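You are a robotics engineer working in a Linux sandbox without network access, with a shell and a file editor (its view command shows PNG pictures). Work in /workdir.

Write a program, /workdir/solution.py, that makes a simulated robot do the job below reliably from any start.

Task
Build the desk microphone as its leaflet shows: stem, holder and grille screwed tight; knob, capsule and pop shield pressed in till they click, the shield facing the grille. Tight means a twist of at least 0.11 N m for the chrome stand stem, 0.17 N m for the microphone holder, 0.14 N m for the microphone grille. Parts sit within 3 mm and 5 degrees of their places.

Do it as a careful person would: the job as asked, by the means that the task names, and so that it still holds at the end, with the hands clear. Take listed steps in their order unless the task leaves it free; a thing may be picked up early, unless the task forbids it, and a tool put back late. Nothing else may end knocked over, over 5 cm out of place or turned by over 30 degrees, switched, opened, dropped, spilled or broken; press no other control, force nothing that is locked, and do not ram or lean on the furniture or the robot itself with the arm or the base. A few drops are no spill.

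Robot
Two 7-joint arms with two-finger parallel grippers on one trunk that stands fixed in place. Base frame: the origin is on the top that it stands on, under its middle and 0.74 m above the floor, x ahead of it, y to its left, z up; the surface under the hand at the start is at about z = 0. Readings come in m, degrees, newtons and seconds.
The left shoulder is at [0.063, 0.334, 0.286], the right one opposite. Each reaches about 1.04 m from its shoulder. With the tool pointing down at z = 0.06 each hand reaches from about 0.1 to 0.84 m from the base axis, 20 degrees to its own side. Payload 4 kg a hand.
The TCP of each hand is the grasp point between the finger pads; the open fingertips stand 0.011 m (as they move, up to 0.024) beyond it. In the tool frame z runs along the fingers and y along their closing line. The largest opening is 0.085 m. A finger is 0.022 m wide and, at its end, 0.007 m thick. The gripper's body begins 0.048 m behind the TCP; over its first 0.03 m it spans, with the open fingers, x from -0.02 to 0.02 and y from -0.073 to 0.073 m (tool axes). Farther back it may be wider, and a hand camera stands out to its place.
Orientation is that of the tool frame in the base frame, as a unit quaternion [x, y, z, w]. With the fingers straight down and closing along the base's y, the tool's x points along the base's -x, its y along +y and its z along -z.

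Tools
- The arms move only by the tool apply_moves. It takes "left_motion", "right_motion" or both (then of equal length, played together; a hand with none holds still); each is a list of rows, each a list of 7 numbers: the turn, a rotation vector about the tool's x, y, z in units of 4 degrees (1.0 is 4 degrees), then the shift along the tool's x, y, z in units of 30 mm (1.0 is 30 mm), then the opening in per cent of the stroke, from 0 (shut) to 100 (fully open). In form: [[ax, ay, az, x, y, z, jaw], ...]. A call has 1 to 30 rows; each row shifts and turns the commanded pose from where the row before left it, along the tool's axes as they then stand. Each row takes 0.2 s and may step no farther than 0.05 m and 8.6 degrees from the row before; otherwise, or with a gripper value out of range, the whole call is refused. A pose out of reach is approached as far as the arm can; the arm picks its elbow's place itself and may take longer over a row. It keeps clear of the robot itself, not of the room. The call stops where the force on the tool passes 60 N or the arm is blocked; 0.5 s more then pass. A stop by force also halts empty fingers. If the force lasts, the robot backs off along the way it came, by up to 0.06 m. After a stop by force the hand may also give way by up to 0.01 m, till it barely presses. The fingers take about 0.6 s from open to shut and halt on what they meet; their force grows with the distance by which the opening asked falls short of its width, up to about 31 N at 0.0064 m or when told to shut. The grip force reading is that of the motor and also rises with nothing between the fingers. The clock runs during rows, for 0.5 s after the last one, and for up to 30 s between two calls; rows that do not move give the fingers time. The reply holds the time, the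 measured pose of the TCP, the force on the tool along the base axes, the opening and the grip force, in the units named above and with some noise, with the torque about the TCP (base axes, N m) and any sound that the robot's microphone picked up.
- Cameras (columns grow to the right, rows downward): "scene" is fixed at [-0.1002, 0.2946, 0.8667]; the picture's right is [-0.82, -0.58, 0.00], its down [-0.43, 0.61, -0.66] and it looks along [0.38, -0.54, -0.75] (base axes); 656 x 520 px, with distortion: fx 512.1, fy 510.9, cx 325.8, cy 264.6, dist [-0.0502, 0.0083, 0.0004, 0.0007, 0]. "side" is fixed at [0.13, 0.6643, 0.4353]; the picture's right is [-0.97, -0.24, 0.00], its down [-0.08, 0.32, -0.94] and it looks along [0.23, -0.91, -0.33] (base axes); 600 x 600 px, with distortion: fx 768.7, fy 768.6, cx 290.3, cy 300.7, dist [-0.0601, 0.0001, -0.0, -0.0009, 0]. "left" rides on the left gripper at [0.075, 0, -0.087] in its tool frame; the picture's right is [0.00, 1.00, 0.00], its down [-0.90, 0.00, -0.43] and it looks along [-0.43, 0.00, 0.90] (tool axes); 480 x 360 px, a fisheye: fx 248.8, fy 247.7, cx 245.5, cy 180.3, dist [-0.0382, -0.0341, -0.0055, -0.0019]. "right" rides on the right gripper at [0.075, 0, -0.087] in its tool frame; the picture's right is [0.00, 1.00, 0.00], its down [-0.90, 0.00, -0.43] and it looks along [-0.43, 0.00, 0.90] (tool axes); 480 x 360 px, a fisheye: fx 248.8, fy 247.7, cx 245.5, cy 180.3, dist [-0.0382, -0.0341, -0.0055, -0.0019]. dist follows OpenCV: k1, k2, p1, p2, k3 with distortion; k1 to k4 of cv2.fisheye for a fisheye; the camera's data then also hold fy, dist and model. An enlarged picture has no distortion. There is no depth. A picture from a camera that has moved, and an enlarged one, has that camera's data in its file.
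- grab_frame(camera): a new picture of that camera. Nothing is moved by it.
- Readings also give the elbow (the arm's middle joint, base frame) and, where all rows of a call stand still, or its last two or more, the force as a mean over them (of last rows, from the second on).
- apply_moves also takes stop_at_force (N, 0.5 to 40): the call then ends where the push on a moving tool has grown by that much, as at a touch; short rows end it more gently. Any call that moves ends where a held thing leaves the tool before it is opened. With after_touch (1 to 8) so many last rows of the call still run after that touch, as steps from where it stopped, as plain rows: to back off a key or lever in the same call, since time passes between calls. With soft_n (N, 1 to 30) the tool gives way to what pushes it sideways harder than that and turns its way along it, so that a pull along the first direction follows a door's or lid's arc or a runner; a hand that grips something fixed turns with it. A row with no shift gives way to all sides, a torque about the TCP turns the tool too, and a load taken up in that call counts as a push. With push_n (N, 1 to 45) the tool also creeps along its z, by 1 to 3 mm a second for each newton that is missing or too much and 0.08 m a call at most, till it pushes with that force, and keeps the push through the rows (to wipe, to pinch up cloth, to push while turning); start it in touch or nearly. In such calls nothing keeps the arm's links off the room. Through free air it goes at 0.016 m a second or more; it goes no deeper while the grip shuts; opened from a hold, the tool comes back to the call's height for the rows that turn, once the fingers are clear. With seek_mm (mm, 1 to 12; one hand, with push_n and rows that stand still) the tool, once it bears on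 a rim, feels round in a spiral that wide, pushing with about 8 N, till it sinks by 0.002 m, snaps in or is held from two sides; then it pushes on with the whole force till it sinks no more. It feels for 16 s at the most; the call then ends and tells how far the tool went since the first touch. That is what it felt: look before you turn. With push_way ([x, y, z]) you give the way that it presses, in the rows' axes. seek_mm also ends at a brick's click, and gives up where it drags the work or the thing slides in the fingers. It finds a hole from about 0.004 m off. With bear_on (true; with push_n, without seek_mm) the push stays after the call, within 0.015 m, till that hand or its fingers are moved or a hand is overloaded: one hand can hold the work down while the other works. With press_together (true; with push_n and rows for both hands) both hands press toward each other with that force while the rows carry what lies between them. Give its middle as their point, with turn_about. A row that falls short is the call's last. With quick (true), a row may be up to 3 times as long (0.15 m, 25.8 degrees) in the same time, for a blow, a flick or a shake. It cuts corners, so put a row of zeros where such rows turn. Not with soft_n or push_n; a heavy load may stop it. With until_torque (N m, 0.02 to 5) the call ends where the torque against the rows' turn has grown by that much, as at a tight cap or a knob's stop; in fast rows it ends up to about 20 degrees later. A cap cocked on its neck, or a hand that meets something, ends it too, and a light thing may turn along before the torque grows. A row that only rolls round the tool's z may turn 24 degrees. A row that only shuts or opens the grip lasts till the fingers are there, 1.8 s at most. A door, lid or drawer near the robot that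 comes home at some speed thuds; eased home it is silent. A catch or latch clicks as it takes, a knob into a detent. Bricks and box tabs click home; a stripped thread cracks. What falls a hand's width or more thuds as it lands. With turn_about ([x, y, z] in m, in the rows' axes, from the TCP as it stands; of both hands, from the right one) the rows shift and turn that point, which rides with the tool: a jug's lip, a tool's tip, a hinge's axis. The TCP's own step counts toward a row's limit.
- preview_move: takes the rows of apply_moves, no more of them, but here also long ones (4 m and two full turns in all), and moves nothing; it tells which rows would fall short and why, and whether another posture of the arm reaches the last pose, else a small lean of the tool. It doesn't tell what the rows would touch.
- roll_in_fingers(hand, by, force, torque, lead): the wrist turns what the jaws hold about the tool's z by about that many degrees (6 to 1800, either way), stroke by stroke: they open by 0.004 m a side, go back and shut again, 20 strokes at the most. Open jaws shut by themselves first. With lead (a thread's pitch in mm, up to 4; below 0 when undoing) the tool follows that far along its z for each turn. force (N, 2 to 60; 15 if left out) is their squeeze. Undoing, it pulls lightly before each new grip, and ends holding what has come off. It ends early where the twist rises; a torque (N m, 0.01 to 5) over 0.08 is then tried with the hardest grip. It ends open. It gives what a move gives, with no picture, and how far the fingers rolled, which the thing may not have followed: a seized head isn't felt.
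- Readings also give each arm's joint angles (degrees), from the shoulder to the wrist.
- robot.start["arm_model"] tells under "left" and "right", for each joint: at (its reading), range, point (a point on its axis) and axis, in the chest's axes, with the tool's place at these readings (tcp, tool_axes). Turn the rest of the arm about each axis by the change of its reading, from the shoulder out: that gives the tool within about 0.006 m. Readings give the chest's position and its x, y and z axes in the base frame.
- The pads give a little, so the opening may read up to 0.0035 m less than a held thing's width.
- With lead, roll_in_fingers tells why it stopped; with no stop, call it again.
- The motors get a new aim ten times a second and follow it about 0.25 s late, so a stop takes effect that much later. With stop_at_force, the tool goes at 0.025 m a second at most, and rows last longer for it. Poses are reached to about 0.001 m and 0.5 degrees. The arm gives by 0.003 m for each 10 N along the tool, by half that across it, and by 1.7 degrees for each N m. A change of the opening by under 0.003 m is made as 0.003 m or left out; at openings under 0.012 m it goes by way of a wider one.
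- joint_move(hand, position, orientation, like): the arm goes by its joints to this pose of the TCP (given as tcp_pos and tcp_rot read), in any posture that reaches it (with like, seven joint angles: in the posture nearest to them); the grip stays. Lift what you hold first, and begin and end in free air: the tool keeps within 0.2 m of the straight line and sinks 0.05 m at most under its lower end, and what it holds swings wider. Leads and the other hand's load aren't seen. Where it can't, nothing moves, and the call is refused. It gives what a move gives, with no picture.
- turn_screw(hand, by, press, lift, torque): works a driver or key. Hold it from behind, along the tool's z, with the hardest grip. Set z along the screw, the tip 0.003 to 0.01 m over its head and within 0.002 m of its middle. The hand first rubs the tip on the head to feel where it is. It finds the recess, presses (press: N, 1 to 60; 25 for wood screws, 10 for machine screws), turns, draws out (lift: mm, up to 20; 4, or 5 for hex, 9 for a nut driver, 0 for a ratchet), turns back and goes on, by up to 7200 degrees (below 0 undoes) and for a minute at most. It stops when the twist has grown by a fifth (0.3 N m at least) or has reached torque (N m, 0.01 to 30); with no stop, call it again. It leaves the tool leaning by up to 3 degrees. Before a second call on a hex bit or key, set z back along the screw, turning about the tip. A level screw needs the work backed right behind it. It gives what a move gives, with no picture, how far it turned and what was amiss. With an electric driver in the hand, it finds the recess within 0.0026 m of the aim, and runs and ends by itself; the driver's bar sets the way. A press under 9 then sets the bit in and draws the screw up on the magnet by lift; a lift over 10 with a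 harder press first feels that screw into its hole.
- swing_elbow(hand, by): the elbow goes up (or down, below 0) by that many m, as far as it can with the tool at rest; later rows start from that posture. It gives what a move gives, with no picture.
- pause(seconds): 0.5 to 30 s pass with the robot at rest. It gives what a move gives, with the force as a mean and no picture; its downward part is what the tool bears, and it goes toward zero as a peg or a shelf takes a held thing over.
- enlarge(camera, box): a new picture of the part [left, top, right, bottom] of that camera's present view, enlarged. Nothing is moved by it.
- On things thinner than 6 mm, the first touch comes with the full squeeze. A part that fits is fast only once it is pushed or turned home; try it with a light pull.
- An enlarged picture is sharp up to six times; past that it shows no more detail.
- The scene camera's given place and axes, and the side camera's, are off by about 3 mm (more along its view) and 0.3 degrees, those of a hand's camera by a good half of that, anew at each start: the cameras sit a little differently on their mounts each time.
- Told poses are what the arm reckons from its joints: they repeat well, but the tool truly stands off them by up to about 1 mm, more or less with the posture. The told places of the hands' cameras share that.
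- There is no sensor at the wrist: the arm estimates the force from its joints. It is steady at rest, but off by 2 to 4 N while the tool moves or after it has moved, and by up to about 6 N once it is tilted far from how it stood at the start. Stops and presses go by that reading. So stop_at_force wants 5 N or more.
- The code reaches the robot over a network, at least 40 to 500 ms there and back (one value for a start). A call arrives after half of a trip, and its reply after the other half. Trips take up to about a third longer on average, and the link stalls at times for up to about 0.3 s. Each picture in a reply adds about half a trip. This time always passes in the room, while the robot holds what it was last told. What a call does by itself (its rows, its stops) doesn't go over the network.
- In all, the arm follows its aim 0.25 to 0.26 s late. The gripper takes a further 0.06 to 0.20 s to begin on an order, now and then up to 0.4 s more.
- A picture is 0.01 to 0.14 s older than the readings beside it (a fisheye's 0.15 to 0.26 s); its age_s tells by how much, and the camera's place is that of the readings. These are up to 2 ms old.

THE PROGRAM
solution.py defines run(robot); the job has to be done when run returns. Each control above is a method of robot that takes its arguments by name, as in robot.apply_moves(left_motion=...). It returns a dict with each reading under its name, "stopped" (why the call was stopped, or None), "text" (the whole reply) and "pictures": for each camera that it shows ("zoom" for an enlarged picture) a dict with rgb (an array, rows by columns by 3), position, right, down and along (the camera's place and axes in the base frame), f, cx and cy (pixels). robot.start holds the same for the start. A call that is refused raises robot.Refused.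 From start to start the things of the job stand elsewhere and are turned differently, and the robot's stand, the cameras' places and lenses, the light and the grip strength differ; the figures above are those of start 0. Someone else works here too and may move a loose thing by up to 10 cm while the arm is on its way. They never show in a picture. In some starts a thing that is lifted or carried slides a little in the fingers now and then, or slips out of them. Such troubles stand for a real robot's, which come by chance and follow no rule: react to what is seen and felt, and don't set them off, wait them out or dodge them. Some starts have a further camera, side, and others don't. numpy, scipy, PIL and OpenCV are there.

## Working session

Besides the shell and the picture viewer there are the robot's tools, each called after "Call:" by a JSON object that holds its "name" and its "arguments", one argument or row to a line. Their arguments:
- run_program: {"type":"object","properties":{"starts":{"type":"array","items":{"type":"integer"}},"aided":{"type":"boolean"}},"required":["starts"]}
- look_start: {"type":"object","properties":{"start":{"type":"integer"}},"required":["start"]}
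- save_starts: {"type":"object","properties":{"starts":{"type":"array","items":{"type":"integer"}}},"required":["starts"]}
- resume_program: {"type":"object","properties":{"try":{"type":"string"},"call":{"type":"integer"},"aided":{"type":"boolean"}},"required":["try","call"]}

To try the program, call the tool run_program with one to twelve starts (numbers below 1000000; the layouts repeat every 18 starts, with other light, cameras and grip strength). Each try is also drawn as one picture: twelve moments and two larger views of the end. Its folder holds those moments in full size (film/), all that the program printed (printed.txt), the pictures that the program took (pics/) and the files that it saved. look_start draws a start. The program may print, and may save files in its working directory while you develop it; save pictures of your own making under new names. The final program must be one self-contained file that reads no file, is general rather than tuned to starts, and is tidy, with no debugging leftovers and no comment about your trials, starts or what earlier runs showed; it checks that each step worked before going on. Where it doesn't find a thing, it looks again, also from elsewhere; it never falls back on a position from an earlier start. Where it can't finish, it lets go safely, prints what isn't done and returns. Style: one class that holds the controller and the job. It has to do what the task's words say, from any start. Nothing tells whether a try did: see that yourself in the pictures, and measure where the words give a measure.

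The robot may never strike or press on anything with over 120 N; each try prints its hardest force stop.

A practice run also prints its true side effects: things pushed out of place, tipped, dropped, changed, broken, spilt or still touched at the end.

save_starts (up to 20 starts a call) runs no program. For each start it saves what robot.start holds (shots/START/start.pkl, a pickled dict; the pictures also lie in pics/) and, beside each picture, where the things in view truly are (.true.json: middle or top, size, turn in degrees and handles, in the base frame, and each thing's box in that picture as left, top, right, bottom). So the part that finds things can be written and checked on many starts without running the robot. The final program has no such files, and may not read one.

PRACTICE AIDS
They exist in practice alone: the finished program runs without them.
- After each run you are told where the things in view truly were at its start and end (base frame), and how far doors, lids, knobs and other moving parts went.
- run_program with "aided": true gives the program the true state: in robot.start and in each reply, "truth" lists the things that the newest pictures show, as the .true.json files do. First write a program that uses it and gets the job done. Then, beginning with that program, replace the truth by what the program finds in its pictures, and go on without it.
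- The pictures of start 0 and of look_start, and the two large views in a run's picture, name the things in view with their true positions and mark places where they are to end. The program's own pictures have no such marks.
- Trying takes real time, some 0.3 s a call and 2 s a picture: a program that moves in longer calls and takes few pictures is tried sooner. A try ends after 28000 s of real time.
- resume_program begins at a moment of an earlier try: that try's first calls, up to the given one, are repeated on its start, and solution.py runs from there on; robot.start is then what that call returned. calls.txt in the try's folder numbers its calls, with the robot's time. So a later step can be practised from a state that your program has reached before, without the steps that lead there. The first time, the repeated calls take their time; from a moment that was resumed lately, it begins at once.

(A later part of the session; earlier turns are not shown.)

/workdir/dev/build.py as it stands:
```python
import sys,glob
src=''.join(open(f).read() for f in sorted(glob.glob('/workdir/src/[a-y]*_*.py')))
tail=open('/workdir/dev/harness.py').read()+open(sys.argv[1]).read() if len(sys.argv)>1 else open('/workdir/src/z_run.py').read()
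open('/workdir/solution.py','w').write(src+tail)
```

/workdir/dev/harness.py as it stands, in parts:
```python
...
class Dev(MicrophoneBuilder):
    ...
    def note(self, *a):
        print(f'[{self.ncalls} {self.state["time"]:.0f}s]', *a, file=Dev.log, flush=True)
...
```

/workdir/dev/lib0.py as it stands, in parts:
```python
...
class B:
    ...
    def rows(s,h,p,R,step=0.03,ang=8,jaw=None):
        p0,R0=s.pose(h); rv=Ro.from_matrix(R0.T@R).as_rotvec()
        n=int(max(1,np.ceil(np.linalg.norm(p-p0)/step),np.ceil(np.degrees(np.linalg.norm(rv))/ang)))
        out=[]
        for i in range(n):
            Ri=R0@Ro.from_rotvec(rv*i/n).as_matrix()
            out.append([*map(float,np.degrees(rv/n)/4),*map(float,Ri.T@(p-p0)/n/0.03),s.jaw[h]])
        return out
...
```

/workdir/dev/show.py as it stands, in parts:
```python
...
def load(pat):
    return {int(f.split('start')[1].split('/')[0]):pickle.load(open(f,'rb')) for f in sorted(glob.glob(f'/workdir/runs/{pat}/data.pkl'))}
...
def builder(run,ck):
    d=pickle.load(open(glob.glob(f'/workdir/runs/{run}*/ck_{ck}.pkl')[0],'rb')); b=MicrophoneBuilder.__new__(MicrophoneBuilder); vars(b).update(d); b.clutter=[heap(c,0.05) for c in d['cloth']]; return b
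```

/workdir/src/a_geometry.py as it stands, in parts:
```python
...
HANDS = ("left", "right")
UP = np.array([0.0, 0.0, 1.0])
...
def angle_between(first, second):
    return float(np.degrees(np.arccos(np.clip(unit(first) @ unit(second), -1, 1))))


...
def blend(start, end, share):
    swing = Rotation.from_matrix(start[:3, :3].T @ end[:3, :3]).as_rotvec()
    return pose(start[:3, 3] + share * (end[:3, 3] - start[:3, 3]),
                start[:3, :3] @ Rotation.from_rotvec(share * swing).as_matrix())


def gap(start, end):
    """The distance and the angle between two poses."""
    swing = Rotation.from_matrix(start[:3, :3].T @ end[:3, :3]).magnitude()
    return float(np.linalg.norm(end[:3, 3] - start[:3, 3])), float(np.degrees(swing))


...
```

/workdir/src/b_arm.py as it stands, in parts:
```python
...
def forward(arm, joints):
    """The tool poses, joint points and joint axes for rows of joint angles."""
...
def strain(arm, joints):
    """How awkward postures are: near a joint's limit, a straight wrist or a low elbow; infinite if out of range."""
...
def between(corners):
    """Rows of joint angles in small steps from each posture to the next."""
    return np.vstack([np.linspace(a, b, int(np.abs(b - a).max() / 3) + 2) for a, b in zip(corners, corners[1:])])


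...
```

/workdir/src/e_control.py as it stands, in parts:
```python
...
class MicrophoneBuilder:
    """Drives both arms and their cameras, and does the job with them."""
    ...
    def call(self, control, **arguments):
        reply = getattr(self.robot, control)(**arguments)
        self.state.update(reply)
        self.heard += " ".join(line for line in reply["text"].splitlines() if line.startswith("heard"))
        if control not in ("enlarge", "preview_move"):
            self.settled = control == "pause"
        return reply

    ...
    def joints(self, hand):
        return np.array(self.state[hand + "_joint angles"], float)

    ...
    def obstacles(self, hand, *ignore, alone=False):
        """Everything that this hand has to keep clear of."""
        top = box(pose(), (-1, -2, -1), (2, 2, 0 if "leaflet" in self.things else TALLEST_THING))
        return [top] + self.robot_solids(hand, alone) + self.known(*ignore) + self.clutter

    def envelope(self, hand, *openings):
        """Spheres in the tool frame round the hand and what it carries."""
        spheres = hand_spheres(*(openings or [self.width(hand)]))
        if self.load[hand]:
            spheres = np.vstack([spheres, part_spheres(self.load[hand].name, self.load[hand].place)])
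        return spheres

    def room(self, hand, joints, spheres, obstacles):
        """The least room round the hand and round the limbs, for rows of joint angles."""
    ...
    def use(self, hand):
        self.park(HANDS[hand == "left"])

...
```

Call:
{"name": "run_program", "arguments": {
  "starts": [8,11,6,17]
}}

```text
start 8: the program ran to its end; ended at 454 s after 241 calls; force stops 0; side effects: none; picture: runs/012_start8/film.png
truly, at the start (base frame, m): teal microphone body middle [0.213, 0.257, 0.059], turned 24.0 degrees; orange channel ring middle [0.202, 0.155, 0.017], turned 84.0 degrees; chrome stand stem middle [0.277, 0.267, 0.022], turned -69.0 degrees; microphone holder middle [0.184, -0.005, 0.023], turned -75.0 degrees; gold capsule middle [0.433, -0.256, 0.026], turned -152.0 degrees; microphone grille middle [0.215, -0.212, 0.032], turned -122.0 degrees; orange gain knob middle [0.286, -0.316, 0.009], turned 148.0 degrees; pop shield middle [0.377, -0.232, 0.129], turned -90.0 degrees; microphone leaflet middle [0.584, -0.029, 0.133], turned -91.0 degrees; microphone base middle [0.335, 0.0, 0.028], turned -90.0 degrees; microphone board middle [0.32, 0.0, 0.013], turned -90.0 degrees; blue shorts middle [0.476, 0.478, 0.034], its own corners (two of the hem, then the upper outer ends) [[0.485, 0.527, 0.001], [0.366, 0.52, 0.001], [0.354, 0.413, 0.004], [0.503, 0.387, 0.003]], the middle of its top edge [0.398, 0.458, 0.001], 18% lying open
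truly, at the end (base frame, m): teal microphone body middle [0.213, 0.257, 0.059], turned 24.0 degrees; orange channel ring middle [0.201, 0.155, 0.017], turned 84.0 degrees; chrome stand stem middle [0.335, 0.0, 0.065], turned -44.0 degrees; microphone holder middle [0.184, -0.005, 0.023], turned -75.0 degrees; gold capsule middle [0.433, -0.256, 0.026], turned -152.0 degrees; microphone grille middle [0.215, -0.212, 0.032], turned -122.0 degrees; orange gain knob middle [0.295, -0.052, 0.043], turned -138.0 degrees; pop shield middle [0.381, -0.229, 0.129], turned -89.0 degrees; microphone base middle [0.335, 0.0, 0.028], turned -90.0 degrees; microphone board middle [0.32, 0.0, 0.013], turned -90.0 degrees; microphone leaflet middle [0.584, -0.029, 0.133], turned -91.0 degrees
truly, parts that move: brown box inner wall turns from 90 (shut) to 0 (open) degrees: -0 at the start, -0 to -0 on the way, -0 at the end
RuntimeError: the stem does not come tight

start 11: the program ran to its end; ended at 374 s after 189 calls; force stops 0; side effects: none; picture: runs/012_start11/film.png
truly, at the start (base frame, m): teal microphone body middle [0.183, -0.023, 0.047], turned -134.0 degrees; orange channel ring middle [0.124, 0.069, 0.006], turned 84.0 degrees; chrome stand stem middle [0.337, 0.124, 0.022], turned 81.0 degrees; microphone holder middle [0.236, 0.221, 0.035], turned 71.0 degrees; gold capsule middle [0.317, -0.241, 0.026], turned -90.0 degrees; microphone grille middle [0.227, -0.262, 0.033], turned -167.0 degrees; orange gain knob middle [0.461, -0.244, 0.009], turned 94.0 degrees; pop shield middle [0.377, -0.282, 0.129], turned -90.0 degrees; microphone base middle [0.335, -0.05, 0.028], turned -90.0 degrees; microphone board middle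 [0.32, -0.05, 0.013], turned -90.0 degrees; microphone leaflet middle [0.6, -0.071, 0.133], turned -90.0 degrees
truly, at the end (base frame, m): teal microphone body middle [0.183, -0.023, 0.047], turned -134.0 degrees; orange channel ring middle [0.124, 0.069, 0.006], turned 84.0 degrees; chrome stand stem middle [0.335, -0.05, 0.065], turned -52.0 degrees; microphone holder middle [0.236, 0.221, 0.035], turned 71.0 degrees; gold capsule middle [0.317, -0.241, 0.026], turned -90.0 degrees; microphone grille middle [0.227, -0.262, 0.033], turned -167.0 degrees; orange gain knob middle [0.295, -0.102, 0.043], turned 49.0 degrees; pop shield middle [0.381, -0.279, 0.129], turned -89.0 degrees; microphone base middle [0.335, -0.05, 0.028], turned -90.0 degrees; microphone board middle [0.32, -0.05, 0.013], turned -90.0 degrees; microphone leaflet middle [0.6, -0.071, 0.133], turned -90.0 degrees
RuntimeError: the stem does not come tight

start 6: the program ran to its end; ended at 280 s after 153 calls; force stops 0; side effects: mic stem is still touched; picture: runs/012_start6/film.png
truly, at the start (base frame, m): teal microphone body middle [0.127, 0.0, 0.021], turned -94.0 degrees; orange channel ring middle [0.129, -0.132, 0.006], turned -17.0 degrees; chrome stand stem middle [0.21, 0.145, 0.021], turned 31.0 degrees; microphone holder middle [0.25, 0.242, 0.035], turned -126.0 degrees; gold capsule middle [0.314, -0.211, 0.026], turned -19.0 degrees; microphone grille middle [0.309, -0.325, 0.033], turned 166.0 degrees; orange gain knob middle [0.258, -0.262, 0.021], turned 45.0 degrees; pop shield middle [0.377, -0.282, 0.129], turned -90.0 degrees; microphone leaflet middle [0.594, -0.062, 0.133], turned -89.0 degrees; microphone base middle [0.335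, -0.05, 0.028], turned -90.0 degrees; microphone board middle [0.32, -0.05, 0.013], turned -90.0 degrees
truly, at the end (base frame, m): teal microphone body middle [0.127, 0.0, 0.021], turned -94.0 degrees; orange channel ring middle [0.129, -0.132, 0.006], turned -17.0 degrees; chrome stand stem middle [0.548, 0.17, 0.383], turned -122.0 degrees; microphone holder middle [0.25, 0.242, 0.035], turned -126.0 degrees; gold capsule middle [0.314, -0.211, 0.026], turned -19.0 degrees; microphone grille middle [0.309, -0.326, 0.033], turned 166.0 degrees; orange gain knob middle [0.295, -0.102, 0.043], turned 89.0 degrees; pop shield middle [0.378, -0.279, 0.129], turned -89.0 degrees; microphone leaflet middle [0.594, -0.062, 0.133], turned -89.0 degrees; blue shorts middle [0.476, 0.428, 0.034], its own corners (two of the hem, then the upper outer ends) [[0.485, 0.477, 0.001], [0.366, 0.47, 0.001], [0.354, 0.363, 0.004], [0.503, 0.337, 0.003]], the middle of its top edge [0.398, 0.408, 0.001], 18% lying open
RuntimeError: there is no free spot for the stem

start 17: the program ran to its end; ended at 409 s after 184 calls; force stops 0; side effects: none; picture: runs/012_start17/film.png
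truly, at the start (base frame, m): teal microphone body middle [0.313, 0.24, 0.059], turned -175.0 degrees; orange channel ring middle [0.225, 0.208, 0.018], turned 39.0 degrees; chrome stand stem middle [0.46, 0.135, 0.01], turned 40.0 degrees; microphone holder middle [0.364, 0.325, 0.035], turned 170.0 degrees; gold capsule middle [0.427, -0.159, 0.026], turned -166.0 degrees; microphone grille middle [0.274, -0.142, 0.033], turned 119.0 degrees; orange gain knob middle [0.291, -0.273, 0.009], turned -97.0 degrees; pop shield middle [0.377, -0.182, 0.129], turned -90.0 degrees; microphone leaflet middle [0.585, 0.05, 0.133], turned -90.0 degrees; microphone base middle [0.335, 0.05, 0.028], turned -90.0 degrees; microphone board middle [0.32, 0.05, 0.013], turned -90.0 degrees; blue shorts middle [0.476, 0.528, 0.034], its own corners (two of the hem, then the upper outer ends) [[0.485, 0.577, 0.001], [0.366, 0.57, 0.001], [0.354, 0.463, 0.004], [0.503, 0.437, 0.003]], the middle of its top edge [0.398, 0.508, 0.001], 18% lying open
truly, at the end (base frame, m): teal microphone body middle [0.313, 0.24, 0.059], turned -175.0 degrees; orange channel ring middle [0.225, 0.208, 0.018], turned 39.0 degrees; chrome stand stem middle [0.335, 0.05, 0.065], turned -155.0 degrees; microphone holder middle [0.364, 0.325, 0.035], turned 170.0 degrees; gold capsule middle [0.427, -0.159, 0.026], turned -166.0 degrees; microphone grille middle [0.274, -0.142, 0.033], turned 119.0 degrees; orange gain knob middle [0.295, -0.002, 0.043], turned -28.0 degrees; pop shield middle [0.381, -0.179, 0.129], turned -89.0 degrees; microphone base middle [0.335, 0.05, 0.028], turned -90.0 degrees; microphone board middle [0.32, 0.05, 0.013], turned -90.0 degrees; microphone leaflet middle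 [0.585, 0.05, 0.133], turned -90.0 degrees
RuntimeError: the stem does not come tight
```

```bash
cd /workdir; for s in 8 11 6 17; do echo == $s; grep -v -E "^  |ck |Traceback" runs/012_start$s/log.txt | cut -c1-210; done
```

```text
== 8
[65 136s] examine knob True [ 286.83 -314.96    9.05] tilt 0.0
[77 151s] load knob seen 0.72 foot [ 1.23  0.09 26.92] axis [0.27 0.  ] moved 1.26 mm 0.2 deg w 21.7
[77 151s] picked ('left', None, 0.022, 0.034)
[82 159s] load knob seen 0.78 foot [ 1.07  0.05 27.32] axis [ 0.04 -0.  ] moved 0.44 mm 0.2 deg w 21.7
[83 159s] seat knob [0.17 0.7  0.  ] seen 0.69
[92 170s] apply_moves {'stop_at_force': 5} STOP: stopped in row 4 (left hand): the force on the tool changed by as much as was asked []
[93 171s] entered [ 0.62 -0.31  7.98] [-1.1, 0.7, -2.0]
[94 180s] apply_moves {'push_n': 10, 'push_way': [-0.0006145714558933299, 3.6394967937140105e-05, 0.9999998104886595], 'seek_mm': 3} STOP: stopped in row 6 (left hand): it sank and bears again, or is held from 
[94 180s] sought [ 0.12 -1.71  0.98] [-1.8, 1.0, 1.1]
[95 182s] pressed 12 [294.3 -52.1  62.5] [-3.4, 3.6, 12.2]
[96 184s] apply_moves {'push_n': 18, 'push_way': [0.0035565642828479333, 0.01163839128011296, 0.9999259466075039]} STOP:  ['heard: snap']
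[96 184s] pressed 18 [294.2 -51.6  61.2] [-4.1, 5.0, 17.2]
[101 188s] done [ 0.22 -1.51 -0.62]
[118 208s] examine stem True [277.3  268.27  21.97] tilt 90.3
[137 244s] load stem seen 0.35 foot [-31.64   0.08  19.17] axis [57.29  0.09] moved 0.61 mm 0.5 deg w 18.8
[137 244s] picked ('right', 90, 0.018, 0.03)
[142 257s] load stem seen 0.35 foot [-31.74  -0.03  19.29] axis [57.29  0.15] moved 0.19 mm 0.1 deg w 18.8
[162 280s] examine stem True [370.13 200.99  21.97] tilt 90.7
[183 315s] load stem seen 0.59 foot [-17.39   0.04  41.51] axis [40.08  0.01] moved 0.48 mm 0.4 deg w 18.8
[183 315s] picked ('left', 0, 0.018, 0.03)
[185 321s] from [ 13.   13.4  -2.   86.8 -51.7  53.4  -7.2] to [ 27.2   -4.39  -0.25  94.46 -81.75  -1.83  16.88]
[185 321s] REFUSED joint_move it found no way there; nothing moved
[189 329s] load stem seen 0.61 foot [-17.5    0.07  41.38] axis [40.18 -0.  ] moved 0.17 mm 0.1 deg w 18.8
[208 356s] examine stem True [390.14 180.59  43.66] tilt 0.0
[225 376s] load stem seen 0.48 foot [ 0.44  0.15 53.78] axis [-0.08 -0.26] moved 0.40 mm 0.3 deg w 18.8
[225 376s] picked ('left', None, 0.018, 0.03)
[228 380s] load stem seen 0.52 foot [ 0.72  0.21 53.41] axis [ 0.03 -0.35] moved 0.46 mm 0.1 deg w 18.8
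[229 380s] seat stem [-0.04  0.19  0.  ] seen 0.61
[238 391s] apply_moves {'stop_at_force': 5} STOP: stopped in row 7 (left hand): the force on the tool changed by as much as was asked []
[239 392s] entered [-0.09 -0.95  4.89] [0.3, -2.5, -0.9]
[240 454s] roll_in_fingers {'hand': 'left', 'by': 1620, 'lead': 2.0, 'force': 15, 'torque': 0.1595} STOP:  []
[240 454s] rolled 970.0 6 [335.2   0.4  86.1]
RuntimeError: the stem does not come tight

== 11
[65 136s] examine knob True [ 461.45 -244.27    8.27] tilt 0.0
[79 155s] load knob seen 0.75 foot [ 0.61  0.09 26.76] axis [-0.05 -0.02] moved 0.68 mm 0.1 deg w 21.8
[79 155s] picked ('left', None, 0.022, 0.034)
[84 163s] load knob seen 0.64 foot [ 0.49  0.12 24.84] axis [ 0.64 -0.03] moved 1.92 mm 0.7 deg w 21.8
[85 163s] seat knob [-0.29 -0.6   0.  ] seen 0.71
[94 174s] apply_moves {'stop_at_force': 5} STOP: stopped in row 5 (left hand): the force on the tool changed by as much as was asked []
[95 175s] entered [0.74 0.14 8.37] [-1.5, -0.6, 0.0]
[96 180s] apply_moves {'push_n': 10, 'push_way': [-0.011200949326202138, 0.0005153376735483031, 0.999937134606867], 'seek_mm': 3} STOP: stopped in row 6 (left hand): it sank and bears again, or is held from two
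[96 180s] sought [-0.36  0.44  1.37] [0.4, -0.7, 1.7]
[97 182s] pressed 12 [ 294.7 -101.8   60.5] [-0.9, 2.1, 10.8]
[98 184s] apply_moves {'push_n': 18, 'push_way': [-0.014674524018131121, -0.004084702568841841, 0.9998839800445678]} STOP:  ['heard: snap']
[98 184s] pressed 18 [ 294.6 -101.7   59.2] [-2.3, 4.5, 18.7]
[103 189s] done [-0.26  0.14 -0.33]
[116 204s] examine stem True [337.33 123.71  21.97] tilt 90.2
[131 233s] load stem seen 0.56 foot [-16.19   0.22  41.31] axis [40.49 -0.06] moved 1.04 mm 0.1 deg w 18.7
[131 233s] picked ('right', 0, 0.018, 0.03)
[133 238s] from [ 63.7  40.2   0.2 102.2  72.6  14.1  -1.8] to [ 43.08  37.2    0.   109.09  89.52 -31.42 -51.83]
[133 238s] REFUSED joint_move it found no way there; nothing moved
[138 245s] load stem seen 0.58 foot [-16.01   0.24  41.18] axis [40.42 -0.03] moved 0.22 mm 0.1 deg w 18.7
[162 280s] examine stem True [368.92 199.16  43.86] tilt 0.0
[179 300s] load stem seen 0.49 foot [ 0.66 -0.12 54.34] axis [0.   0.33] moved 0.43 mm 0.4 deg w 18.7
[179 300s] picked ('left', None, 0.018, 0.03)
[182 305s] load stem seen 0.51 foot [ 0.91 -0.26 53.78] axis [0.21 0.45] moved 0.62 mm 0.2 deg w 18.7
[183 305s] seat stem [-0.16 -0.19  0.  ] seen 0.62
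[186 310s] apply_moves {'stop_at_force': 5} STOP: stopped in row 6 (left hand): the force on the tool changed by as much as was asked []
[187 312s] entered [-0.2   0.31  4.82] [-1.3, 1.6, 1.1]
[188 374s] roll_in_fingers {'hand': 'left', 'by': 1620, 'lead': 2.0, 'force': 15, 'torque': 0.1595} STOP:  []
[188 374s] rolled 970.0 6 [335.1 -49.5  86.3]
RuntimeError: the stem does not come tight

== 6
[65 142s] examine knob True [ 258.69 -262.24   20.57] tilt 0.0
[82 165s] load knob seen 0.74 foot [-0.75  0.03 26.2 ] axis [ 0.16 -0.02] moved 0.83 mm 0.2 deg w 21.5
[82 165s] picked ('left', None, 0.022, 0.034)
[87 172s] load knob seen 0.64 foot [-0.68  0.06 26.04] axis [ 0.36 -0.03] moved 0.18 mm 0.2 deg w 21.5
[88 172s] seat knob [0.37 0.28 0.  ] seen 0.68
[97 185s] apply_moves {'stop_at_force': 5} STOP: stopped in row 4 (left hand): the force on the tool changed by as much as was asked []
[98 186s] entered [ 0.08 -0.41  7.86] [0.5, -1.4, -1.7]
[99 191s] apply_moves {'push_n': 10, 'push_way': [-0.006365497644925145, 0.000458408633012766, 0.9999796349450486], 'seek_mm': 3} STOP: stopped in row 6 (left hand): it sank and bears again, or is held from two
[99 191s] sought [-0.62  0.39  1.26] [0.6, -1.5, 0.5]
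[100 193s] pressed 12 [ 295.7 -101.9   61.5] [-1.4, 2.1, 11.5]
[101 195s] apply_moves {'push_n': 18, 'push_way': [-0.012426361008591633, -0.0023684500055010456, 0.9999199847971115]} STOP:  ['heard: snap']
[101 195s] pressed 18 [ 295.7 -102.1   60.4] [-1.8, 3.3, 17.5]
[106 201s] done [-0.32 -0.21 -0.24]
[119 219s] examine stem True [207.08 144.27  14.2 ] tilt 93.9
[143 270s] load stem seen 0.37 foot [-27.29   0.13  17.9 ] axis [57.21  0.15] moved 5.26 mm 3.0 deg w 18.7
[143 270s] picked ('right', 90, 0.018, 0.03)
[143 270s] from [  62.9   33.6  -24.2  109.7 -137.1  -33.5    3.9] to [ 59.38  40.18 -12.1   92.29 -69.34  13.8  -11.11]
[143 270s] REFUSED joint_move it found no way there; nothing moved
[143 270s] from [  62.9   33.6  -24.2  109.7 -137.1  -33.5    3.9] to [ 59.04  40.15 -12.1   94.69 -70.39   9.66 -50.07]
[143 270s] REFUSED joint_move it found no way there; nothing moved
[143 270s] from [  62.9   33.6  -24.2  109.7 -137.1  -33.5    3.9] to [ 61.47  41.76 -12.1   88.9  -70.18  13.71 -52.82]
[143 270s] REFUSED joint_move it found no way there; nothing moved
[145 278s] from [  30.9   21.   -24.3   96.2 -103.7  -14.7  -10.1] to [  8.14  19.84 -12.43  95.61 -52.68  26.14 -43.63]
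[145 278s] REFUSED joint_move it found no way there; nothing moved
[145 278s] from [  30.9   21.   -24.3   96.2 -103.7  -14.7  -10.1] to [  8.28  19.53 -12.15  95.96 -53.51  25.6  -52.74]
[145 278s] REFUSED joint_move it found no way there; nothing moved
[145 278s] from [  30.9   21.   -24.3   96.2 -103.7  -14.7  -10.1] to [  8.37  19.27 -12.15  96.34 -53.35  24.97 -62.87]
[145 278s] REFUSED joint_move it found no way there; nothing moved
[145 278s] from [  30.9   21.   -24.3   96.2 -103.7  -14.7  -10.1] to [  8.42  20.06 -12.15  95.18 -53.23  26.85 -33.03]
[145 278s] REFUSED joint_move it found no way there; nothing moved
[145 278s] from [  30.9   21.   -24.3   96.2 -103.7  -14.7  -10.1] to [  8.55  19.04 -12.15  96.66 -53.    24.43 -73.18]
[145 278s] REFUSED joint_move it found no way there; nothing moved
RuntimeError: there is no free spot for the stem

== 17
[67 150s] examine knob True [ 291.79 -271.18    8.3 ] tilt 0.0
[84 173s] load knob seen 0.76 foot [ 1.02  0.24 26.28] axis [0.32 0.01] moved 0.91 mm 0.4 deg w 21.6
[84 173s] picked ('left', None, 0.022, 0.034)
[89 182s] load knob seen 0.79 foot [ 1.28  0.28 26.12] axis [0.28 0.01] moved 0.31 mm 0.0 deg w 21.6
[90 182s] seat knob [0.74 0.56 0.  ] seen 0.71
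[93 188s] apply_moves {'stop_at_force': 5} STOP: stopped in row 4 (left hand): the force on the tool changed by as much as was asked []
[94 189s] entered [-0.18 -0.78  7.89] [-0.3, -1.1, -0.2]
[95 200s] apply_moves {'push_n': 10, 'push_way': [-0.004866161179668547, -0.00020553764985006958, 0.9999881390448424], 'seek_mm': 3} STOP: stopped in row 6 (left hand): it sank and bears again, or is held from 
[95 200s] sought [-1.18 -1.18  0.29] [0.8, -0.7, 1.9]
[96 201s] done [-1.28 -1.18  0.29]
[109 218s] examine stem True [460.34 136.42   9.4 ] tilt 90.3
[128 255s] load stem seen 0.30 foot [17.56 -0.08 41.03] axis [-40.37  -0.15] moved 1.00 mm 0.4 deg w 18.8
[128 255s] picked ('right', 0, 0.018, 0.03)
[134 268s] load stem seen 0.39 foot [17.62  0.16 40.87] axis [-40.49  -0.05] moved 0.30 mm 0.2 deg w 18.8
[161 311s] examine stem True [ 251.22 -299.05   31.67] tilt 0.0
[173 329s] load stem seen 0.33 foot [ 0.85  0.1  53.64] axis [0.26 0.16] moved 0.73 mm 0.2 deg w 18.3
[173 329s] picked ('left', None, 0.018, 0.03)
[178 339s] load stem seen 0.52 foot [ 1.12  0.07 53.38] axis [0.21 0.21] moved 0.38 mm 0.1 deg w 18.3
[179 339s] seat stem [-1.12  0.55  0.  ] seen 0.60
[182 345s] apply_moves {'stop_at_force': 5} STOP: stopped in row 7 (left hand): the force on the tool changed by as much as was asked []
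[183 346s] entered [-0.06 -1.42  4.73] [-0.2, -3.3, 0.9]
[184 409s] roll_in_fingers {'hand': 'left', 'by': 1620, 'lead': 2.0, 'force': 15, 'torque': 0.1595} STOP:  []
[184 409s] rolled 980.0 6 [335.1  50.9  85.8]
RuntimeError: the stem does not come tight
```

```bash
cd /workdir; cat > dev/x4.py <<'E'

def script(b, resumed):
    hand='right'; arm=b.arms[hand]; rng=np.random.default_rng(int(os.getcwd().split('start')[-1]))
    b.use(hand); rows=[]
    def go(J,tag):
        T=forward(arm,np.array([J],float))[0][0]; a=b.joints(hand)
        try:
            r=MicrophoneBuilder.call(b,'joint_move',hand=hand,position=T[:3,3].tolist(),like=list(map(float,J)),orientation=Rotation.from_matrix(T[:3,:3]).as_quat().tolist()); ok=1
        except b.robot.Refused as e: ok=0
        rows.append((a,np.array(J,float),ok,b.joints(hand))); return ok
    n=0
    while n<70:
        a=b.joints(hand); J=a+rng.normal(size=7)*[15,12,15,12,45,30,40]
        if not np.isfinite(strain(arm,J)) or abs(J[2])>80: continue
        T=forward(arm,between([a,J]))[0]
        if T[:,2,3].min()<0.34 or T[:,0,3].max()>0.6 or T[:,0,3].min()<0.25 or abs(T[:,1,3]+0.2).max()>0.4 or T[-1,2,2]>-0.3: continue
        if min(r.min() for r in b.room(hand,between([a,J]),b.envelope(hand),b.obstacles(hand)))<0.03: continue
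        go(J,''); n+=1
    pickle.dump((rows,vars(arm)),open('moves.pkl','wb'))
E
python3 dev/build.py dev/x4.py
```

```text
(no output)
```

Call:
{"name": "run_program", "arguments": {
  "starts": [11,6],
  "aided": true
}}

```text
start 11: the program ran to its end; ended at 209 s after 72 calls; force stops 0; side effects: none; picture: runs/013_start11/film.png
truly, at the start (base frame, m): teal microphone body middle [0.183, -0.023, 0.047], turned -134.0 degrees; orange channel ring middle [0.124, 0.069, 0.006], turned 84.0 degrees; chrome stand stem middle [0.337, 0.124, 0.022], turned 81.0 degrees; microphone holder middle [0.236, 0.221, 0.035], turned 71.0 degrees; gold capsule middle [0.317, -0.241, 0.026], turned -90.0 degrees; microphone grille middle [0.227, -0.262, 0.033], turned -167.0 degrees; orange gain knob middle [0.461, -0.244, 0.009], turned 94.0 degrees; pop shield middle [0.377, -0.282, 0.129], turned -90.0 degrees; microphone base middle [0.335, -0.05, 0.028], turned -90.0 degrees; microphone board middle [0.32, -0.05, 0.013], turned -90.0 degrees; microphone leaflet middle [0.6, -0.071, 0.133], turned -90.0 degrees
truly, at the end (base frame, m): teal microphone body middle [0.183, -0.023, 0.047], turned -134.0 degrees; orange channel ring middle [0.124, 0.069, 0.006], turned 84.0 degrees; chrome stand stem middle [0.337, 0.124, 0.022], turned 81.0 degrees; microphone holder middle [0.236, 0.221, 0.035], turned 71.0 degrees; gold capsule middle [0.317, -0.241, 0.026], turned -90.0 degrees; microphone grille middle [0.227, -0.262, 0.033], turned -167.0 degrees; orange gain knob middle [0.461, -0.244, 0.009], turned 94.0 degrees; pop shield middle [0.377, -0.282, 0.129], turned -90.0 degrees

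start 6: the program ran to its end; ended at 231 s after 72 calls; force stops 0; side effects: none; picture: runs/013_start6/film.png
truly, at the start (base frame, m): teal microphone body middle [0.127, 0.0, 0.021], turned -94.0 degrees; orange channel ring middle [0.129, -0.132, 0.006], turned -17.0 degrees; chrome stand stem middle [0.21, 0.145, 0.021], turned 31.0 degrees; microphone holder middle [0.25, 0.242, 0.035], turned -126.0 degrees; gold capsule middle [0.314, -0.211, 0.026], turned -19.0 degrees; microphone grille middle [0.309, -0.325, 0.033], turned 166.0 degrees; orange gain knob middle [0.258, -0.262, 0.021], turned 45.0 degrees; pop shield middle [0.377, -0.282, 0.129], turned -90.0 degrees; microphone leaflet middle [0.594, -0.062, 0.133], turned -89.0 degrees; microphone base middle [0.335, -0.05, 0.028], turned -90.0 degrees; microphone board middle [0.32, -0.05, 0.013], turned -90.0 degrees
truly, at the end (base frame, m): teal microphone body middle [0.127, 0.0, 0.021], turned -94.0 degrees; orange channel ring middle [0.129, -0.132, 0.006], turned -17.0 degrees; chrome stand stem middle [0.21, 0.145, 0.021], turned 31.0 degrees; microphone holder middle [0.25, 0.242, 0.035], turned -126.0 degrees; gold capsule middle [0.314, -0.211, 0.026], turned -19.0 degrees; microphone grille middle [0.309, -0.325, 0.033], turned 166.0 degrees; orange gain knob middle [0.258, -0.262, 0.021], turned 45.0 degrees; pop shield middle [0.377, -0.282, 0.129], turned -90.0 degrees; microphone leaflet middle [0.594, -0.062, 0.133], turned -89.0 degrees; microphone base middle [0.335, -0.05, 0.028], turned -90.0 degrees; microphone board middle [0.32, -0.05, 0.013], turned -90.0 degrees
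```

```bash
cd /workdir; cat > /tmp/v6.py <<'E'
import sys; sys.path.insert(0,'/workdir/dev')
from show import *
np.set_printoptions(precision=0)
n=0
for f in glob.glob('/workdir/runs/013*/moves.pkl'):
    rows,arm=pickle.load(open(f,'rb')); arm=SimpleNamespace(**arm)
    for a,J,ok,e in rows:
        T=forward(arm,np.linspace(a,J,21))[0]; P=T[:,:3,3]; dev=np.linalg.norm(P-np.linspace(P[0],P[-1],21),axis=1).max(); sink=P[[0,-1],2].min()-P[:,2].min()
        n+=1
        if not ok or abs(e-J).max()>3 or abs(J[5])<20 or a[5]*J[5]<0: print(ok,a,J,'dev %.2f sink %.2f'%(dev,sink),'got',e-J if ok else '')
print(n)
E
python3 /tmp/v6.py
```

```text
1 [-16.   9.   6.  64.  -1. 102.  -9.] [-34.   2.   7.  73. -39.  71.  37.] dev 0.03 sink 0.00 got [ 3. -0.  3.  0. -0. -0.  0.]
1 [-25.  11. -33.  63. -67. 102. -22.] [-28.   3. -19.  92. -64.  81. -62.] dev 0.02 sink 0.00 got [-3.  0. -3. -0.  0. -0. -0.]
1 [-31.   4. -22.  92. -64.  81. -62.] [-52.  20.  -8.  73. -13. 110. -76.] dev 0.05 sink 0.00 got [ 3. -0.  4.  0. -1.  0.  1.]
1 [ -51.   -9.  -60.   75.  -25.   66. -122.] [-37.   4. -78.  88.   8.  76. -93.] dev 0.02 sink 0.00 got [ 4. -1.  5. -0. -1.  0.  1.]
1 [-74. -13. -80.  79. -30.  54.  13.] [-94.   5. -75.  66. -28.  71.  62.] dev 0.02 sink 0.00 got [ 2. -1.  3. -0. -1.  0.  0.]
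1 [-91.   4. -71.  65. -29.  71.  62.] [-67.  -3. -78.  66.   8.  81. 103.] dev 0.02 sink 0.00 got [ 3.  1.  1. -0.  2.  0. -2.]
1 [-64.  -2. -78.  66.  10.  82. 102.] [-45.   1. -69.  86.  64.  84.  71.] dev 0.04 sink 0.03 got [-4.  0. -4.  0.  0.  0.  0.]
1 [-49.   1. -73.  86.  64.  84.  71.] [-68.  -9. -55. 104.  34.  47.  52.] dev 0.01 sink 0.00 got [ 5.  1.  4.  0.  2.  1. -2.]
1 [-53. -16. -58. 104.  16.  58.  61.] [-56. -12. -69.  90.  18.  74.  87.] dev 0.00 sink 0.00 got [ 4.  2.  1.  0.  3.  1. -3.]
1 [-50.   6. -57.  99. -11.  65.  57.] [-31.   2. -32.  83. -54.  52.  47.] dev 0.03 sink 0.00 got [-7.  0. -7. -0.  1. -0. -0.]
1 [-38.   2. -39.  82. -53.  52.  46.] [-62. -13. -32.  73. -14. 101. -13.] dev 0.03 sink 0.00 got [ 4.  0.  3.  0.  1. -1. -1.]
1 [-51.   0. -36.  65.  21.  52.   8.] [-32.   2. -59.  84.  20.  69. -27.] dev 0.05 sink 0.00 got [ 7. -0.  8. -0. -0.  0. -0.]
1 [-36.   5. -50. 108. -35.  77. -45.] [-26.   1. -48. 100. -54.  45.  11.] dev 0.02 sink 0.00 got [-7.  0. -7.  0.  0. -0.  0.]
1 [-33.   2. -55. 100. -54.  44.  11.] [-29.  -3. -67. 100. -41.  35.   9.] dev 0.00 sink 0.00 got [ 5.  0.  4.  0.  1. -1. -1.]
1 [-90.  -3. -77.  60.  50. 101.  65.] [-89.  -8. -74.  70.  30.  68.  72.] dev 0.01 sink 0.00 got [ 1.  2. -2. -0.  4.  2. -2.]
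1 [-87.  -6. -76.  69.  34.  70.  70.] [-110.  -11.  -58.   71.  -22.   67.   57.] dev 0.03 sink 0.01 got [ 5.  2.  1. -0.  5. -1. -3.]
1 [-80.  -2. -50.  67. -30.  84. 105.] [-61.  -6. -62.  90. -40.  50. 114.] dev 0.02 sink 0.00 got [ 6.  1.  4.  0.  2. -1. -2.]
1 [-55.  -6. -58.  90. -37.  49. 112.] [-39.   0. -41. 102. -24.  38.  27.] dev 0.01 sink 0.00 got [-13.   1. -13.  -0.   1.  -0.  -0.]
1 [-50.   5. -50.  98. -57.  73.  67.] [-59.  -9. -59.  91.  -8.  49.  85.] dev 0.05 sink 0.04 got [ 5.  1.  3. -0.  3. -0. -3.]
1 [-54.  -8. -57.  91.  -5.  49.  82.] [-47.  -7. -34. 102.  29.  17.  50.] dev 0.02 sink 0.00 got [-2. -0. -2. -0. -0. -0. -0.]
1 [-49.  -7. -36. 102.  29.  17.  50.] [-66. -18. -61. 115.   1.  19.  59.] dev 0.01 sink 0.00 got [ 1.  0.  0.  0.  3. -0. -3.]
1 [-66. -18. -61. 115.   4.  19.  56.] [-50. -23. -73. 121.  11.  -2. 136.] dev 0.02 sink 0.00 got [-0. -0.  0.  0.  3. -0. -3.]
1 [-50. -23. -73. 121.  14.  -2. 132.] [-57. -18. -77. 126.  60.  14. 157.] dev 0.02 sink 0.00 got [ 0.  1. -0. -0.  3.  1. -3.]
1 [-57. -17. -78. 126.  63.  15. 155.] [-54. -10. -75. 114.  62.  12. 119.] dev 0.00 sink 0.00 got [ 1.  1.  0. -0.  2.  1. -2.]
1 [-53.  -9. -75. 114.  64.  13. 117.] [-56.   2. -63. 120.  94. -40. 127.] dev 0.03 sink 0.00 got [ 3. -0.  4.  0. -0. -0.  1.]
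1 [ 70.   7.  61.  78. -13.  64.  -8.] [ 60.  10.  71.  80. -11.  78. -16.] dev 0.01 sink 0.00 got [-3. -1. -4. -0.  1.  0. -1.]
1 [  89.   23.   50.   93.   27.  108. -120.] [ 93.   9.  47.  81.  61.  73. -67.] dev 0.04 sink 0.00 got [-5. -1. -6.  0.  2.  1. -1.]
1 [-33. -25.  -3.  63.  -2.  91.  51.] [-29. -21.   1.  50. -17.  99.  92.] dev 0.00 sink 0.00 got [ 4.  0.  0. -0.  3. -0. -2.]
1 [-46.  -7.  28.  70. -50. 107.  93.] [-32.  -6.  11.  79. -23.  67.  77.] dev 0.02 sink 0.00 got [-5.  0. -5.  0. -1.  0.  1.]
1 [-38.  -6.   7.  80. -24.  67.  78.] [-29.  10.  36.  79. -26. 110. 135.] dev 0.04 sink 0.00 got [-4. -0. -5.  0.  0. -1. -1.]
1 [-32.  -7.   9.  89. -66.  92. 145.] [-37.  -9.  -4.  64. -73.  96. 101.] dev 0.01 sink 0.00 got [ 6. -0.  4. -0.  2. -1. -1.]
1 [-31.  -9.  -0.  64. -71.  95. 101.] [-31.  -0.  -8.  87. -60. 107. 115.] dev 0.02 sink 0.00 got [ 5. -0.  6.  0. -0. -0.  0.]
1 [-26.  -1.  -3.  87. -60. 106. 115.] [-43. -12. -16.  96. -44. 112. 128.] dev 0.00 sink 0.00 got [ 4. -0.  3.  0.  0. -1. -1.]
1 [-38. -12. -12.  96. -44. 111. 128.] [-29.  -4.  13.  95. -34.  56.  75.] dev 0.05 sink 0.01 got [-7.  0. -7. -1. -1.  1.  1.]
1 [ 12. -24.   0.  84.  -4.  61. -46.] [  15.  -14.   31.   54.   -1.   77. -109.] dev 0.02 sink 0.00 got [-4.  0. -2.  0. -2. -0.  1.]
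1 [  12.  -14.   29.   55.   -4.   77. -107.] [  13.  -19.    7.   73.   42.  101. -138.] dev 0.04 sink 0.00 got [-4.  0. -2.  0. -2. -1.  1.]
1 [ -1.  -5.  24.  61. -50. 100. -94.] [  3.  -1.   4.  61.  -4.  93. -79.] dev 0.02 sink 0.00 got [ 5. -0.  5.  0.  0. -0. -0.]
1 [ 34.   6.  21.  80. -20.  97.  28.] [ 35.  10.  38.  73. -26. 113.  20.] dev 0.00 sink 0.00 got [-3. -1. -4.  0.  1. -1. -1.]
1 [ 32.  10.  34.  73. -26. 112.  19.] [ 23.  17.  51.  92.   6. 102.  58.] dev 0.04 sink 0.00 got [-3. -1. -4. -0.  1.  0. -2.]
140
```

```bash
cd /workdir; cat > dev/x4.py <<'E'

def script(b, resumed):
    hand='right'; arm=b.arms[hand]; b.use(hand)
    def go(J,tag=''):
        T=forward(arm,np.array([J],float))[0][0]; a=b.joints(hand)
        try:
            r=MicrophoneBuilder.call(b,'joint_move',hand=hand,position=T[:3,3].tolist(),like=list(map(float,J)),orientation=Rotation.from_matrix(T[:3,:3]).as_quat().tolist()); ok=1
        except b.robot.Refused as e: ok=0
        P=forward(arm,np.linspace(a,J,21))[0][:,:3,3]
        b.note(tag,ok,a.round(),'->',np.round(J),'got',(b.joints(hand)-J).round() if ok else '', 'z',P[0,2].round(2),P[:,2].min().round(2),P[-1,2].round(2)); return ok
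    A=np.array([30.9,21.,-24.3,96.2,-103.7,-14.7,-10.1]); B=np.array([8.14,19.84,-12.43,95.61,-52.68,26.14,-43.63])
    def creep(J):
        for q in np.linspace(b.joints(hand),J,5)[1:]: go(q,'creep')
    creep(A)
    if go(B,'direct'): go(A,'back')
    else:
        go((A+B)/2,'half'); go(B,'rest'); go(A,'back')
E
python3 dev/build.py dev/x4.py
```

```text
(no output)
```

Call:
{"name": "run_program", "arguments": {
  "starts": [6],
  "aided": true
}}

```text
start 6: the program ran to its end; ended at 24 s after 8 calls; force stops 0; side effects: none; picture: runs/014_start6/film.png
truly, at the start (base frame, m): teal microphone body middle [0.127, 0.0, 0.021], turned -94.0 degrees; orange channel ring middle [0.129, -0.132, 0.006], turned -17.0 degrees; chrome stand stem middle [0.21, 0.145, 0.021], turned 31.0 degrees; microphone holder middle [0.25, 0.242, 0.035], turned -126.0 degrees; gold capsule middle [0.314, -0.211, 0.026], turned -19.0 degrees; microphone grille middle [0.309, -0.325, 0.033], turned 166.0 degrees; orange gain knob middle [0.258, -0.262, 0.021], turned 45.0 degrees; pop shield middle [0.377, -0.282, 0.129], turned -90.0 degrees; microphone leaflet middle [0.594, -0.062, 0.133], turned -89.0 degrees; microphone base middle [0.335, -0.05, 0.028], turned -90.0 degrees; microphone board middle [0.32, -0.05, 0.013], turned -90.0 degrees
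truly, at the end (base frame, m): teal microphone body middle [0.127, 0.0, 0.021], turned -94.0 degrees; orange channel ring middle [0.129, -0.132, 0.006], turned -17.0 degrees; chrome stand stem middle [0.21, 0.145, 0.021], turned 31.0 degrees; microphone holder middle [0.25, 0.242, 0.035], turned -126.0 degrees; gold capsule middle [0.314, -0.211, 0.026], turned -19.0 degrees; microphone grille middle [0.309, -0.325, 0.033], turned 166.0 degrees; orange gain knob middle [0.258, -0.262, 0.021], turned 45.0 degrees; pop shield middle [0.377, -0.282, 0.129], turned -90.0 degrees; microphone leaflet middle [0.594, -0.062, 0.133], turned -89.0 degrees; blue shorts middle [0.476, 0.428, 0.034], its own corners (two of the hem, then the upper outer ends) [[0.485, 0.477, 0.001], [0.366, 0.47, 0.001], [0.354, 0.363, 0.004], [0.503, 0.337, 0.003]], the middle of its top edge [0.398, 0.408, 0.001], 18% lying open
```

```bash
cd /workdir; cat runs/014*/log.txt
```

```text
[2 9s] creep 1 [  21.   25.   60.   79.  -21.   88. -142.] -> [  23.   24.   39.   83.  -42.   62. -109.] got [ 0.  0.  0.  0. -0.  0.  0.] z 0.34 0.33 0.33
[2 12s] creep 1 [  24.   24.   40.   83.  -42.   62. -109.] -> [ 26.  23.  18.  88. -63.  37. -76.] got [ 1. -0.  0.  0.  0.  0. -0.] z 0.33 0.33 0.39
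[2 14s] creep 1 [ 26.  23.  18.  88. -62.  37. -76.] -> [ 28.  22.  -3.  92. -83.  11. -43.] got [ 1. -0.  1.  0. -0.  0. -0.] z 0.39 0.39 0.42
[2 17s] creep 1 [ 29.  22.  -2.  92. -83.  11. -43.] -> [  31.   21.  -24.   96. -104.  -15.  -10.] got [-0.  0.  0.  0.  1.  0. -1.] z 0.42 0.39 0.39
[2 20s] direct 1 [  31.   21.  -24.   96. -103.  -14.  -11.] -> [  8.  20. -12.  96. -53.  26. -44.] got [ 1. -0.  1. -0.  0.  0. -0.] z 0.39 0.37 0.37
[2 24s] back 1 [  9.  20. -12.  95. -53.  27. -44.] -> [  31.   21.  -24.   96. -104.  -15.  -10.] got [-1.  0. -2. -0.  0. -1. -0.] z 0.37 0.37 0.39
```

```bash
cd /workdir; cat > /tmp/v7.py <<'E'
import sys,re; sys.path.insert(0,'/workdir/dev')
from show import *
np.set_printoptions(precision=0)
def stats(arm,a,J):
    T=forward(arm,np.linspace(a,J,41))[0]; g=T[:,2,:3]; P=T[:,:3,3]
    tilt=[angle_between(x,-UP) for x in g]
    dev=np.linalg.norm(P-np.linspace(P[0],P[-1],41),axis=1).max()
    return 'dg %3.0f maxdg %3.0f  excess %3.0f slerpdev %3.0f tilt %3.0f %3.0f [%3.0f %3.0f] dev %.2f'%(angle_between(g[0],g[-1]),max(angle_between(g[0],x) for x in g),max(angle_between(g[0],x)+angle_between(g[-1],x) for x in g)-angle_between(g[0],g[-1]),
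       max(gap(T[k],blend(T[0],T[-1],k/40))[1] for k in range(41)),tilt[0],tilt[-1],min(tilt),max(tilt),dev)
for run in glob.glob('/workdir/runs/012*')+glob.glob('/workdir/runs/009*'):
    b=builder(run.split('/')[-1],'survey'); txt=open(run+'/full.txt').read(); last={}
    for blk in re.split(r'\n(?=\d+ [a-z_]+ \{)',txt):
        head=blk.split('\n')[0]
        for h in HANDS:
            m=re.search(h+r'_joint angles: (\[.*\])',blk)
            if m:
                J=np.array(eval(m.group(1))); f=float(re.search(h+r'_grasp_force: (.*)',blk).group(1))
                if 'joint_move' in head and h in head and f>10:
                    s=stats(b.arms[h],last[h],J)
                    if int(s.split()[3])>15: print('ok ',s)
                last[h]=J
    for l in open(run+'/log.txt'):
        if ' from ' in l:
            a,J=[np.array(x.split(),float) for x in re.findall(r'\[([-\d. ]+)\]',l)][-2:]
            print('REF',stats(b.arms['left'],a,J))
E
python3 /tmp/v7.py | sort
```

```text
ok  dg  45 maxdg  45  excess   0 slerpdev   7 tilt  15  60 [ 15  60] dev 0.05Traceback (most recent call last):
  File "/tmp/v7.py", line 24, in <module>
    a,J=[np.array(x.split(),float) for x in re.findall(r'\[([-\d. ]+)\]',l)][-2:]
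    ^^^
ValueError: not enough values to unpack (expected 2, got 0)
```

```bash
cd /workdir; sed -i "s/if ' from ' in l:/if '] from [' in l:/; s/>15: print/>5: print/" /tmp/v7.py; python3 /tmp/v7.py | sort
```

```text
REF dg   6 maxdg   6  excess  10 slerpdev   8 tilt  60  54 [ 54  65] dev 0.05
REF dg   9 maxdg   9  excess   8 slerpdev   8 tilt  60  54 [ 54  65] dev 0.05
REF dg  11 maxdg  11  excess   8 slerpdev   8 tilt  60  54 [ 54  65] dev 0.05
REF dg  16 maxdg  16  excess   6 slerpdev   8 tilt  60  54 [ 54  65] dev 0.05
REF dg  24 maxdg  24  excess   5 slerpdev   8 tilt  60  54 [ 54  65] dev 0.05
REF dg  32 maxdg  33  excess   3 slerpdev   9 tilt  15  48 [ 15  48] dev 0.07
REF dg  34 maxdg  34  excess   2 slerpdev  11 tilt  15  46 [ 15  46] dev 0.06
REF dg  39 maxdg  39  excess   2 slerpdev  12 tilt  15  50 [ 15  50] dev 0.07
REF dg  40 maxdg  40  excess   1 slerpdev   6 tilt  54  90 [ 54  90] dev 0.05
REF dg  55 maxdg  55  excess   2 slerpdev   4 tilt  36  45 [ 36  45] dev 0.02
ok  dg  10 maxdg  10  excess   4 slerpdev   5 tilt  54  44 [ 44  55] dev 0.04
ok  dg  31 maxdg  31  excess   0 slerpdev   4 tilt  39  61 [ 39  61] dev 0.03
ok  dg  39 maxdg  39  excess   1 slerpdev   5 tilt  61  38 [ 38  61] dev 0.02
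ok  dg  42 maxdg  42  excess   2 slerpdev   6 tilt  38   9 [  9  38] dev 0.02
ok  dg  45 maxdg  45  excess   0 slerpdev   7 tilt  15  60 [ 15  60] dev 0.05
ok  dg  49 maxdg  49  excess   4 slerpdev   6 tilt   9  42 [  9  42] dev 0.02
ok  dg  51 maxdg  51  excess   1 slerpdev   8 tilt  33  45 [ 33  45] dev 0.04
ok  dg  53 maxdg  53  excess   0 slerpdev   6 tilt  44  44 [ 33  44] dev 0.06
ok  dg  54 maxdg  54  excess   0 slerpdev   3 tilt  43  39 [ 33  43] dev 0.03
ok  dg  55 maxdg  55  excess   1 slerpdev   2 tilt  36  44 [ 34  44] dev 0.02
ok  dg  55 maxdg  55  excess   1 slerpdev   2 tilt  36  45 [ 34  45] dev 0.03
ok  dg  55 maxdg  55  excess   2 slerpdev   4 tilt  45  36 [ 36  45] dev 0.02
ok  dg  55 maxdg  55  excess   2 slerpdev   4 tilt  45  36 [ 36  45] dev 0.02
ok  dg  56 maxdg  56  excess   2 slerpdev   9 tilt  45  33 [ 33  45] dev 0.06
ok  dg  71 maxdg  71  excess   0 slerpdev   4 tilt  46  54 [ 37  54] dev 0.05
```

```bash
cd /workdir; sed -i "s/print('ok ',s)/print('ok ',last[h],J,s[:40])/" /tmp/v7.py; python3 /tmp/v7.py | sort | grep ok
```

```text
ok  [  1.  31.  -1.  79. -23. 109. -31.] [ 13.  13.  -2.  87. -52.  53.  -7.] dg  71 maxdg  71  excess   0 slerpdev   
ok  [  53.   22.  -37.   97. -152.  -56.   20.] [  31.   21.  -24.   96. -104.  -15.  -10.] dg  45 maxdg  45  excess   0 slerpdev   
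ok  [  69.   62.    3.   30.   38.  107. -111.] [ 22.  41.   1.  71.  10.  98. -65.] dg  56 maxdg  56  excess   2 slerpdev   
ok  [ -4.  22.  -0.  92. -12. 107. -16.] [ 11.  20.  -2.  96. -43.  60.   1.] dg  54 maxdg  54  excess   0 slerpdev   
ok  [ 11.  20.  -2.  96. -43.  60.   1.] [ 28.  16.  -1. 100. -75.  12.  18.] dg  31 maxdg  31  excess   0 slerpdev   
ok  [ 13.  13.  -2.  87. -52.  53.  -7.] [ 38.  25.  -2. 111. -73.   4.  -1.] dg  10 maxdg  10  excess   4 slerpdev   
ok  [ 22.  41.   1.  71.  10.  98. -65.] [-22.  19.   2. 113. -18.  89. -18.] dg  51 maxdg  51  excess   1 slerpdev   
ok  [ 28.  16.  -1. 100. -75.  12.  18.] [ 38.  25.  10.  97. -48.  37. -34.] dg  39 maxdg  39  excess   1 slerpdev   
ok  [ 38.  25.  -2. 111. -73.   4.  -1.] [  64.   36.   -1.  135. -104.  -46.   12.] dg  53 maxdg  53  excess   0 slerpdev   
ok  [ 38.  25.  10.  97. -48.  37. -34.] [ 50.  34.  22.  93. -22.  62. -87.] dg  42 maxdg  42  excess   2 slerpdev   
ok  [ 50.  34.  22.  93. -22.  62. -87.] [  62.   43.   36.   90.    4.   87. -138.] dg  49 maxdg  49  excess   4 slerpdev   
ok  [ 58.  37.  -8. 100.  66.  21.   8.] [ 52.  34.  -2. 116.  41. -17. -26.] dg  55 maxdg  55  excess   1 slerpdev   
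ok  [ 58.  37.  -8. 101.  65.  20.   9.] [ 51.  34.  -2. 117.  38. -18. -23.] dg  55 maxdg  55  excess   1 slerpdev   
ok  [82. 43. -3. 95. 56. 62. 49.] [ 63.  40.  -2. 102.  73.  16.  -2.] dg  55 maxdg  55  excess   2 slerpdev   
ok  [82. 43. -3. 95. 56. 62. 49.] [ 64.  40.   0. 102.  73.  14.  -2.] dg  55 maxdg  55  excess   2 slerpdev   
```

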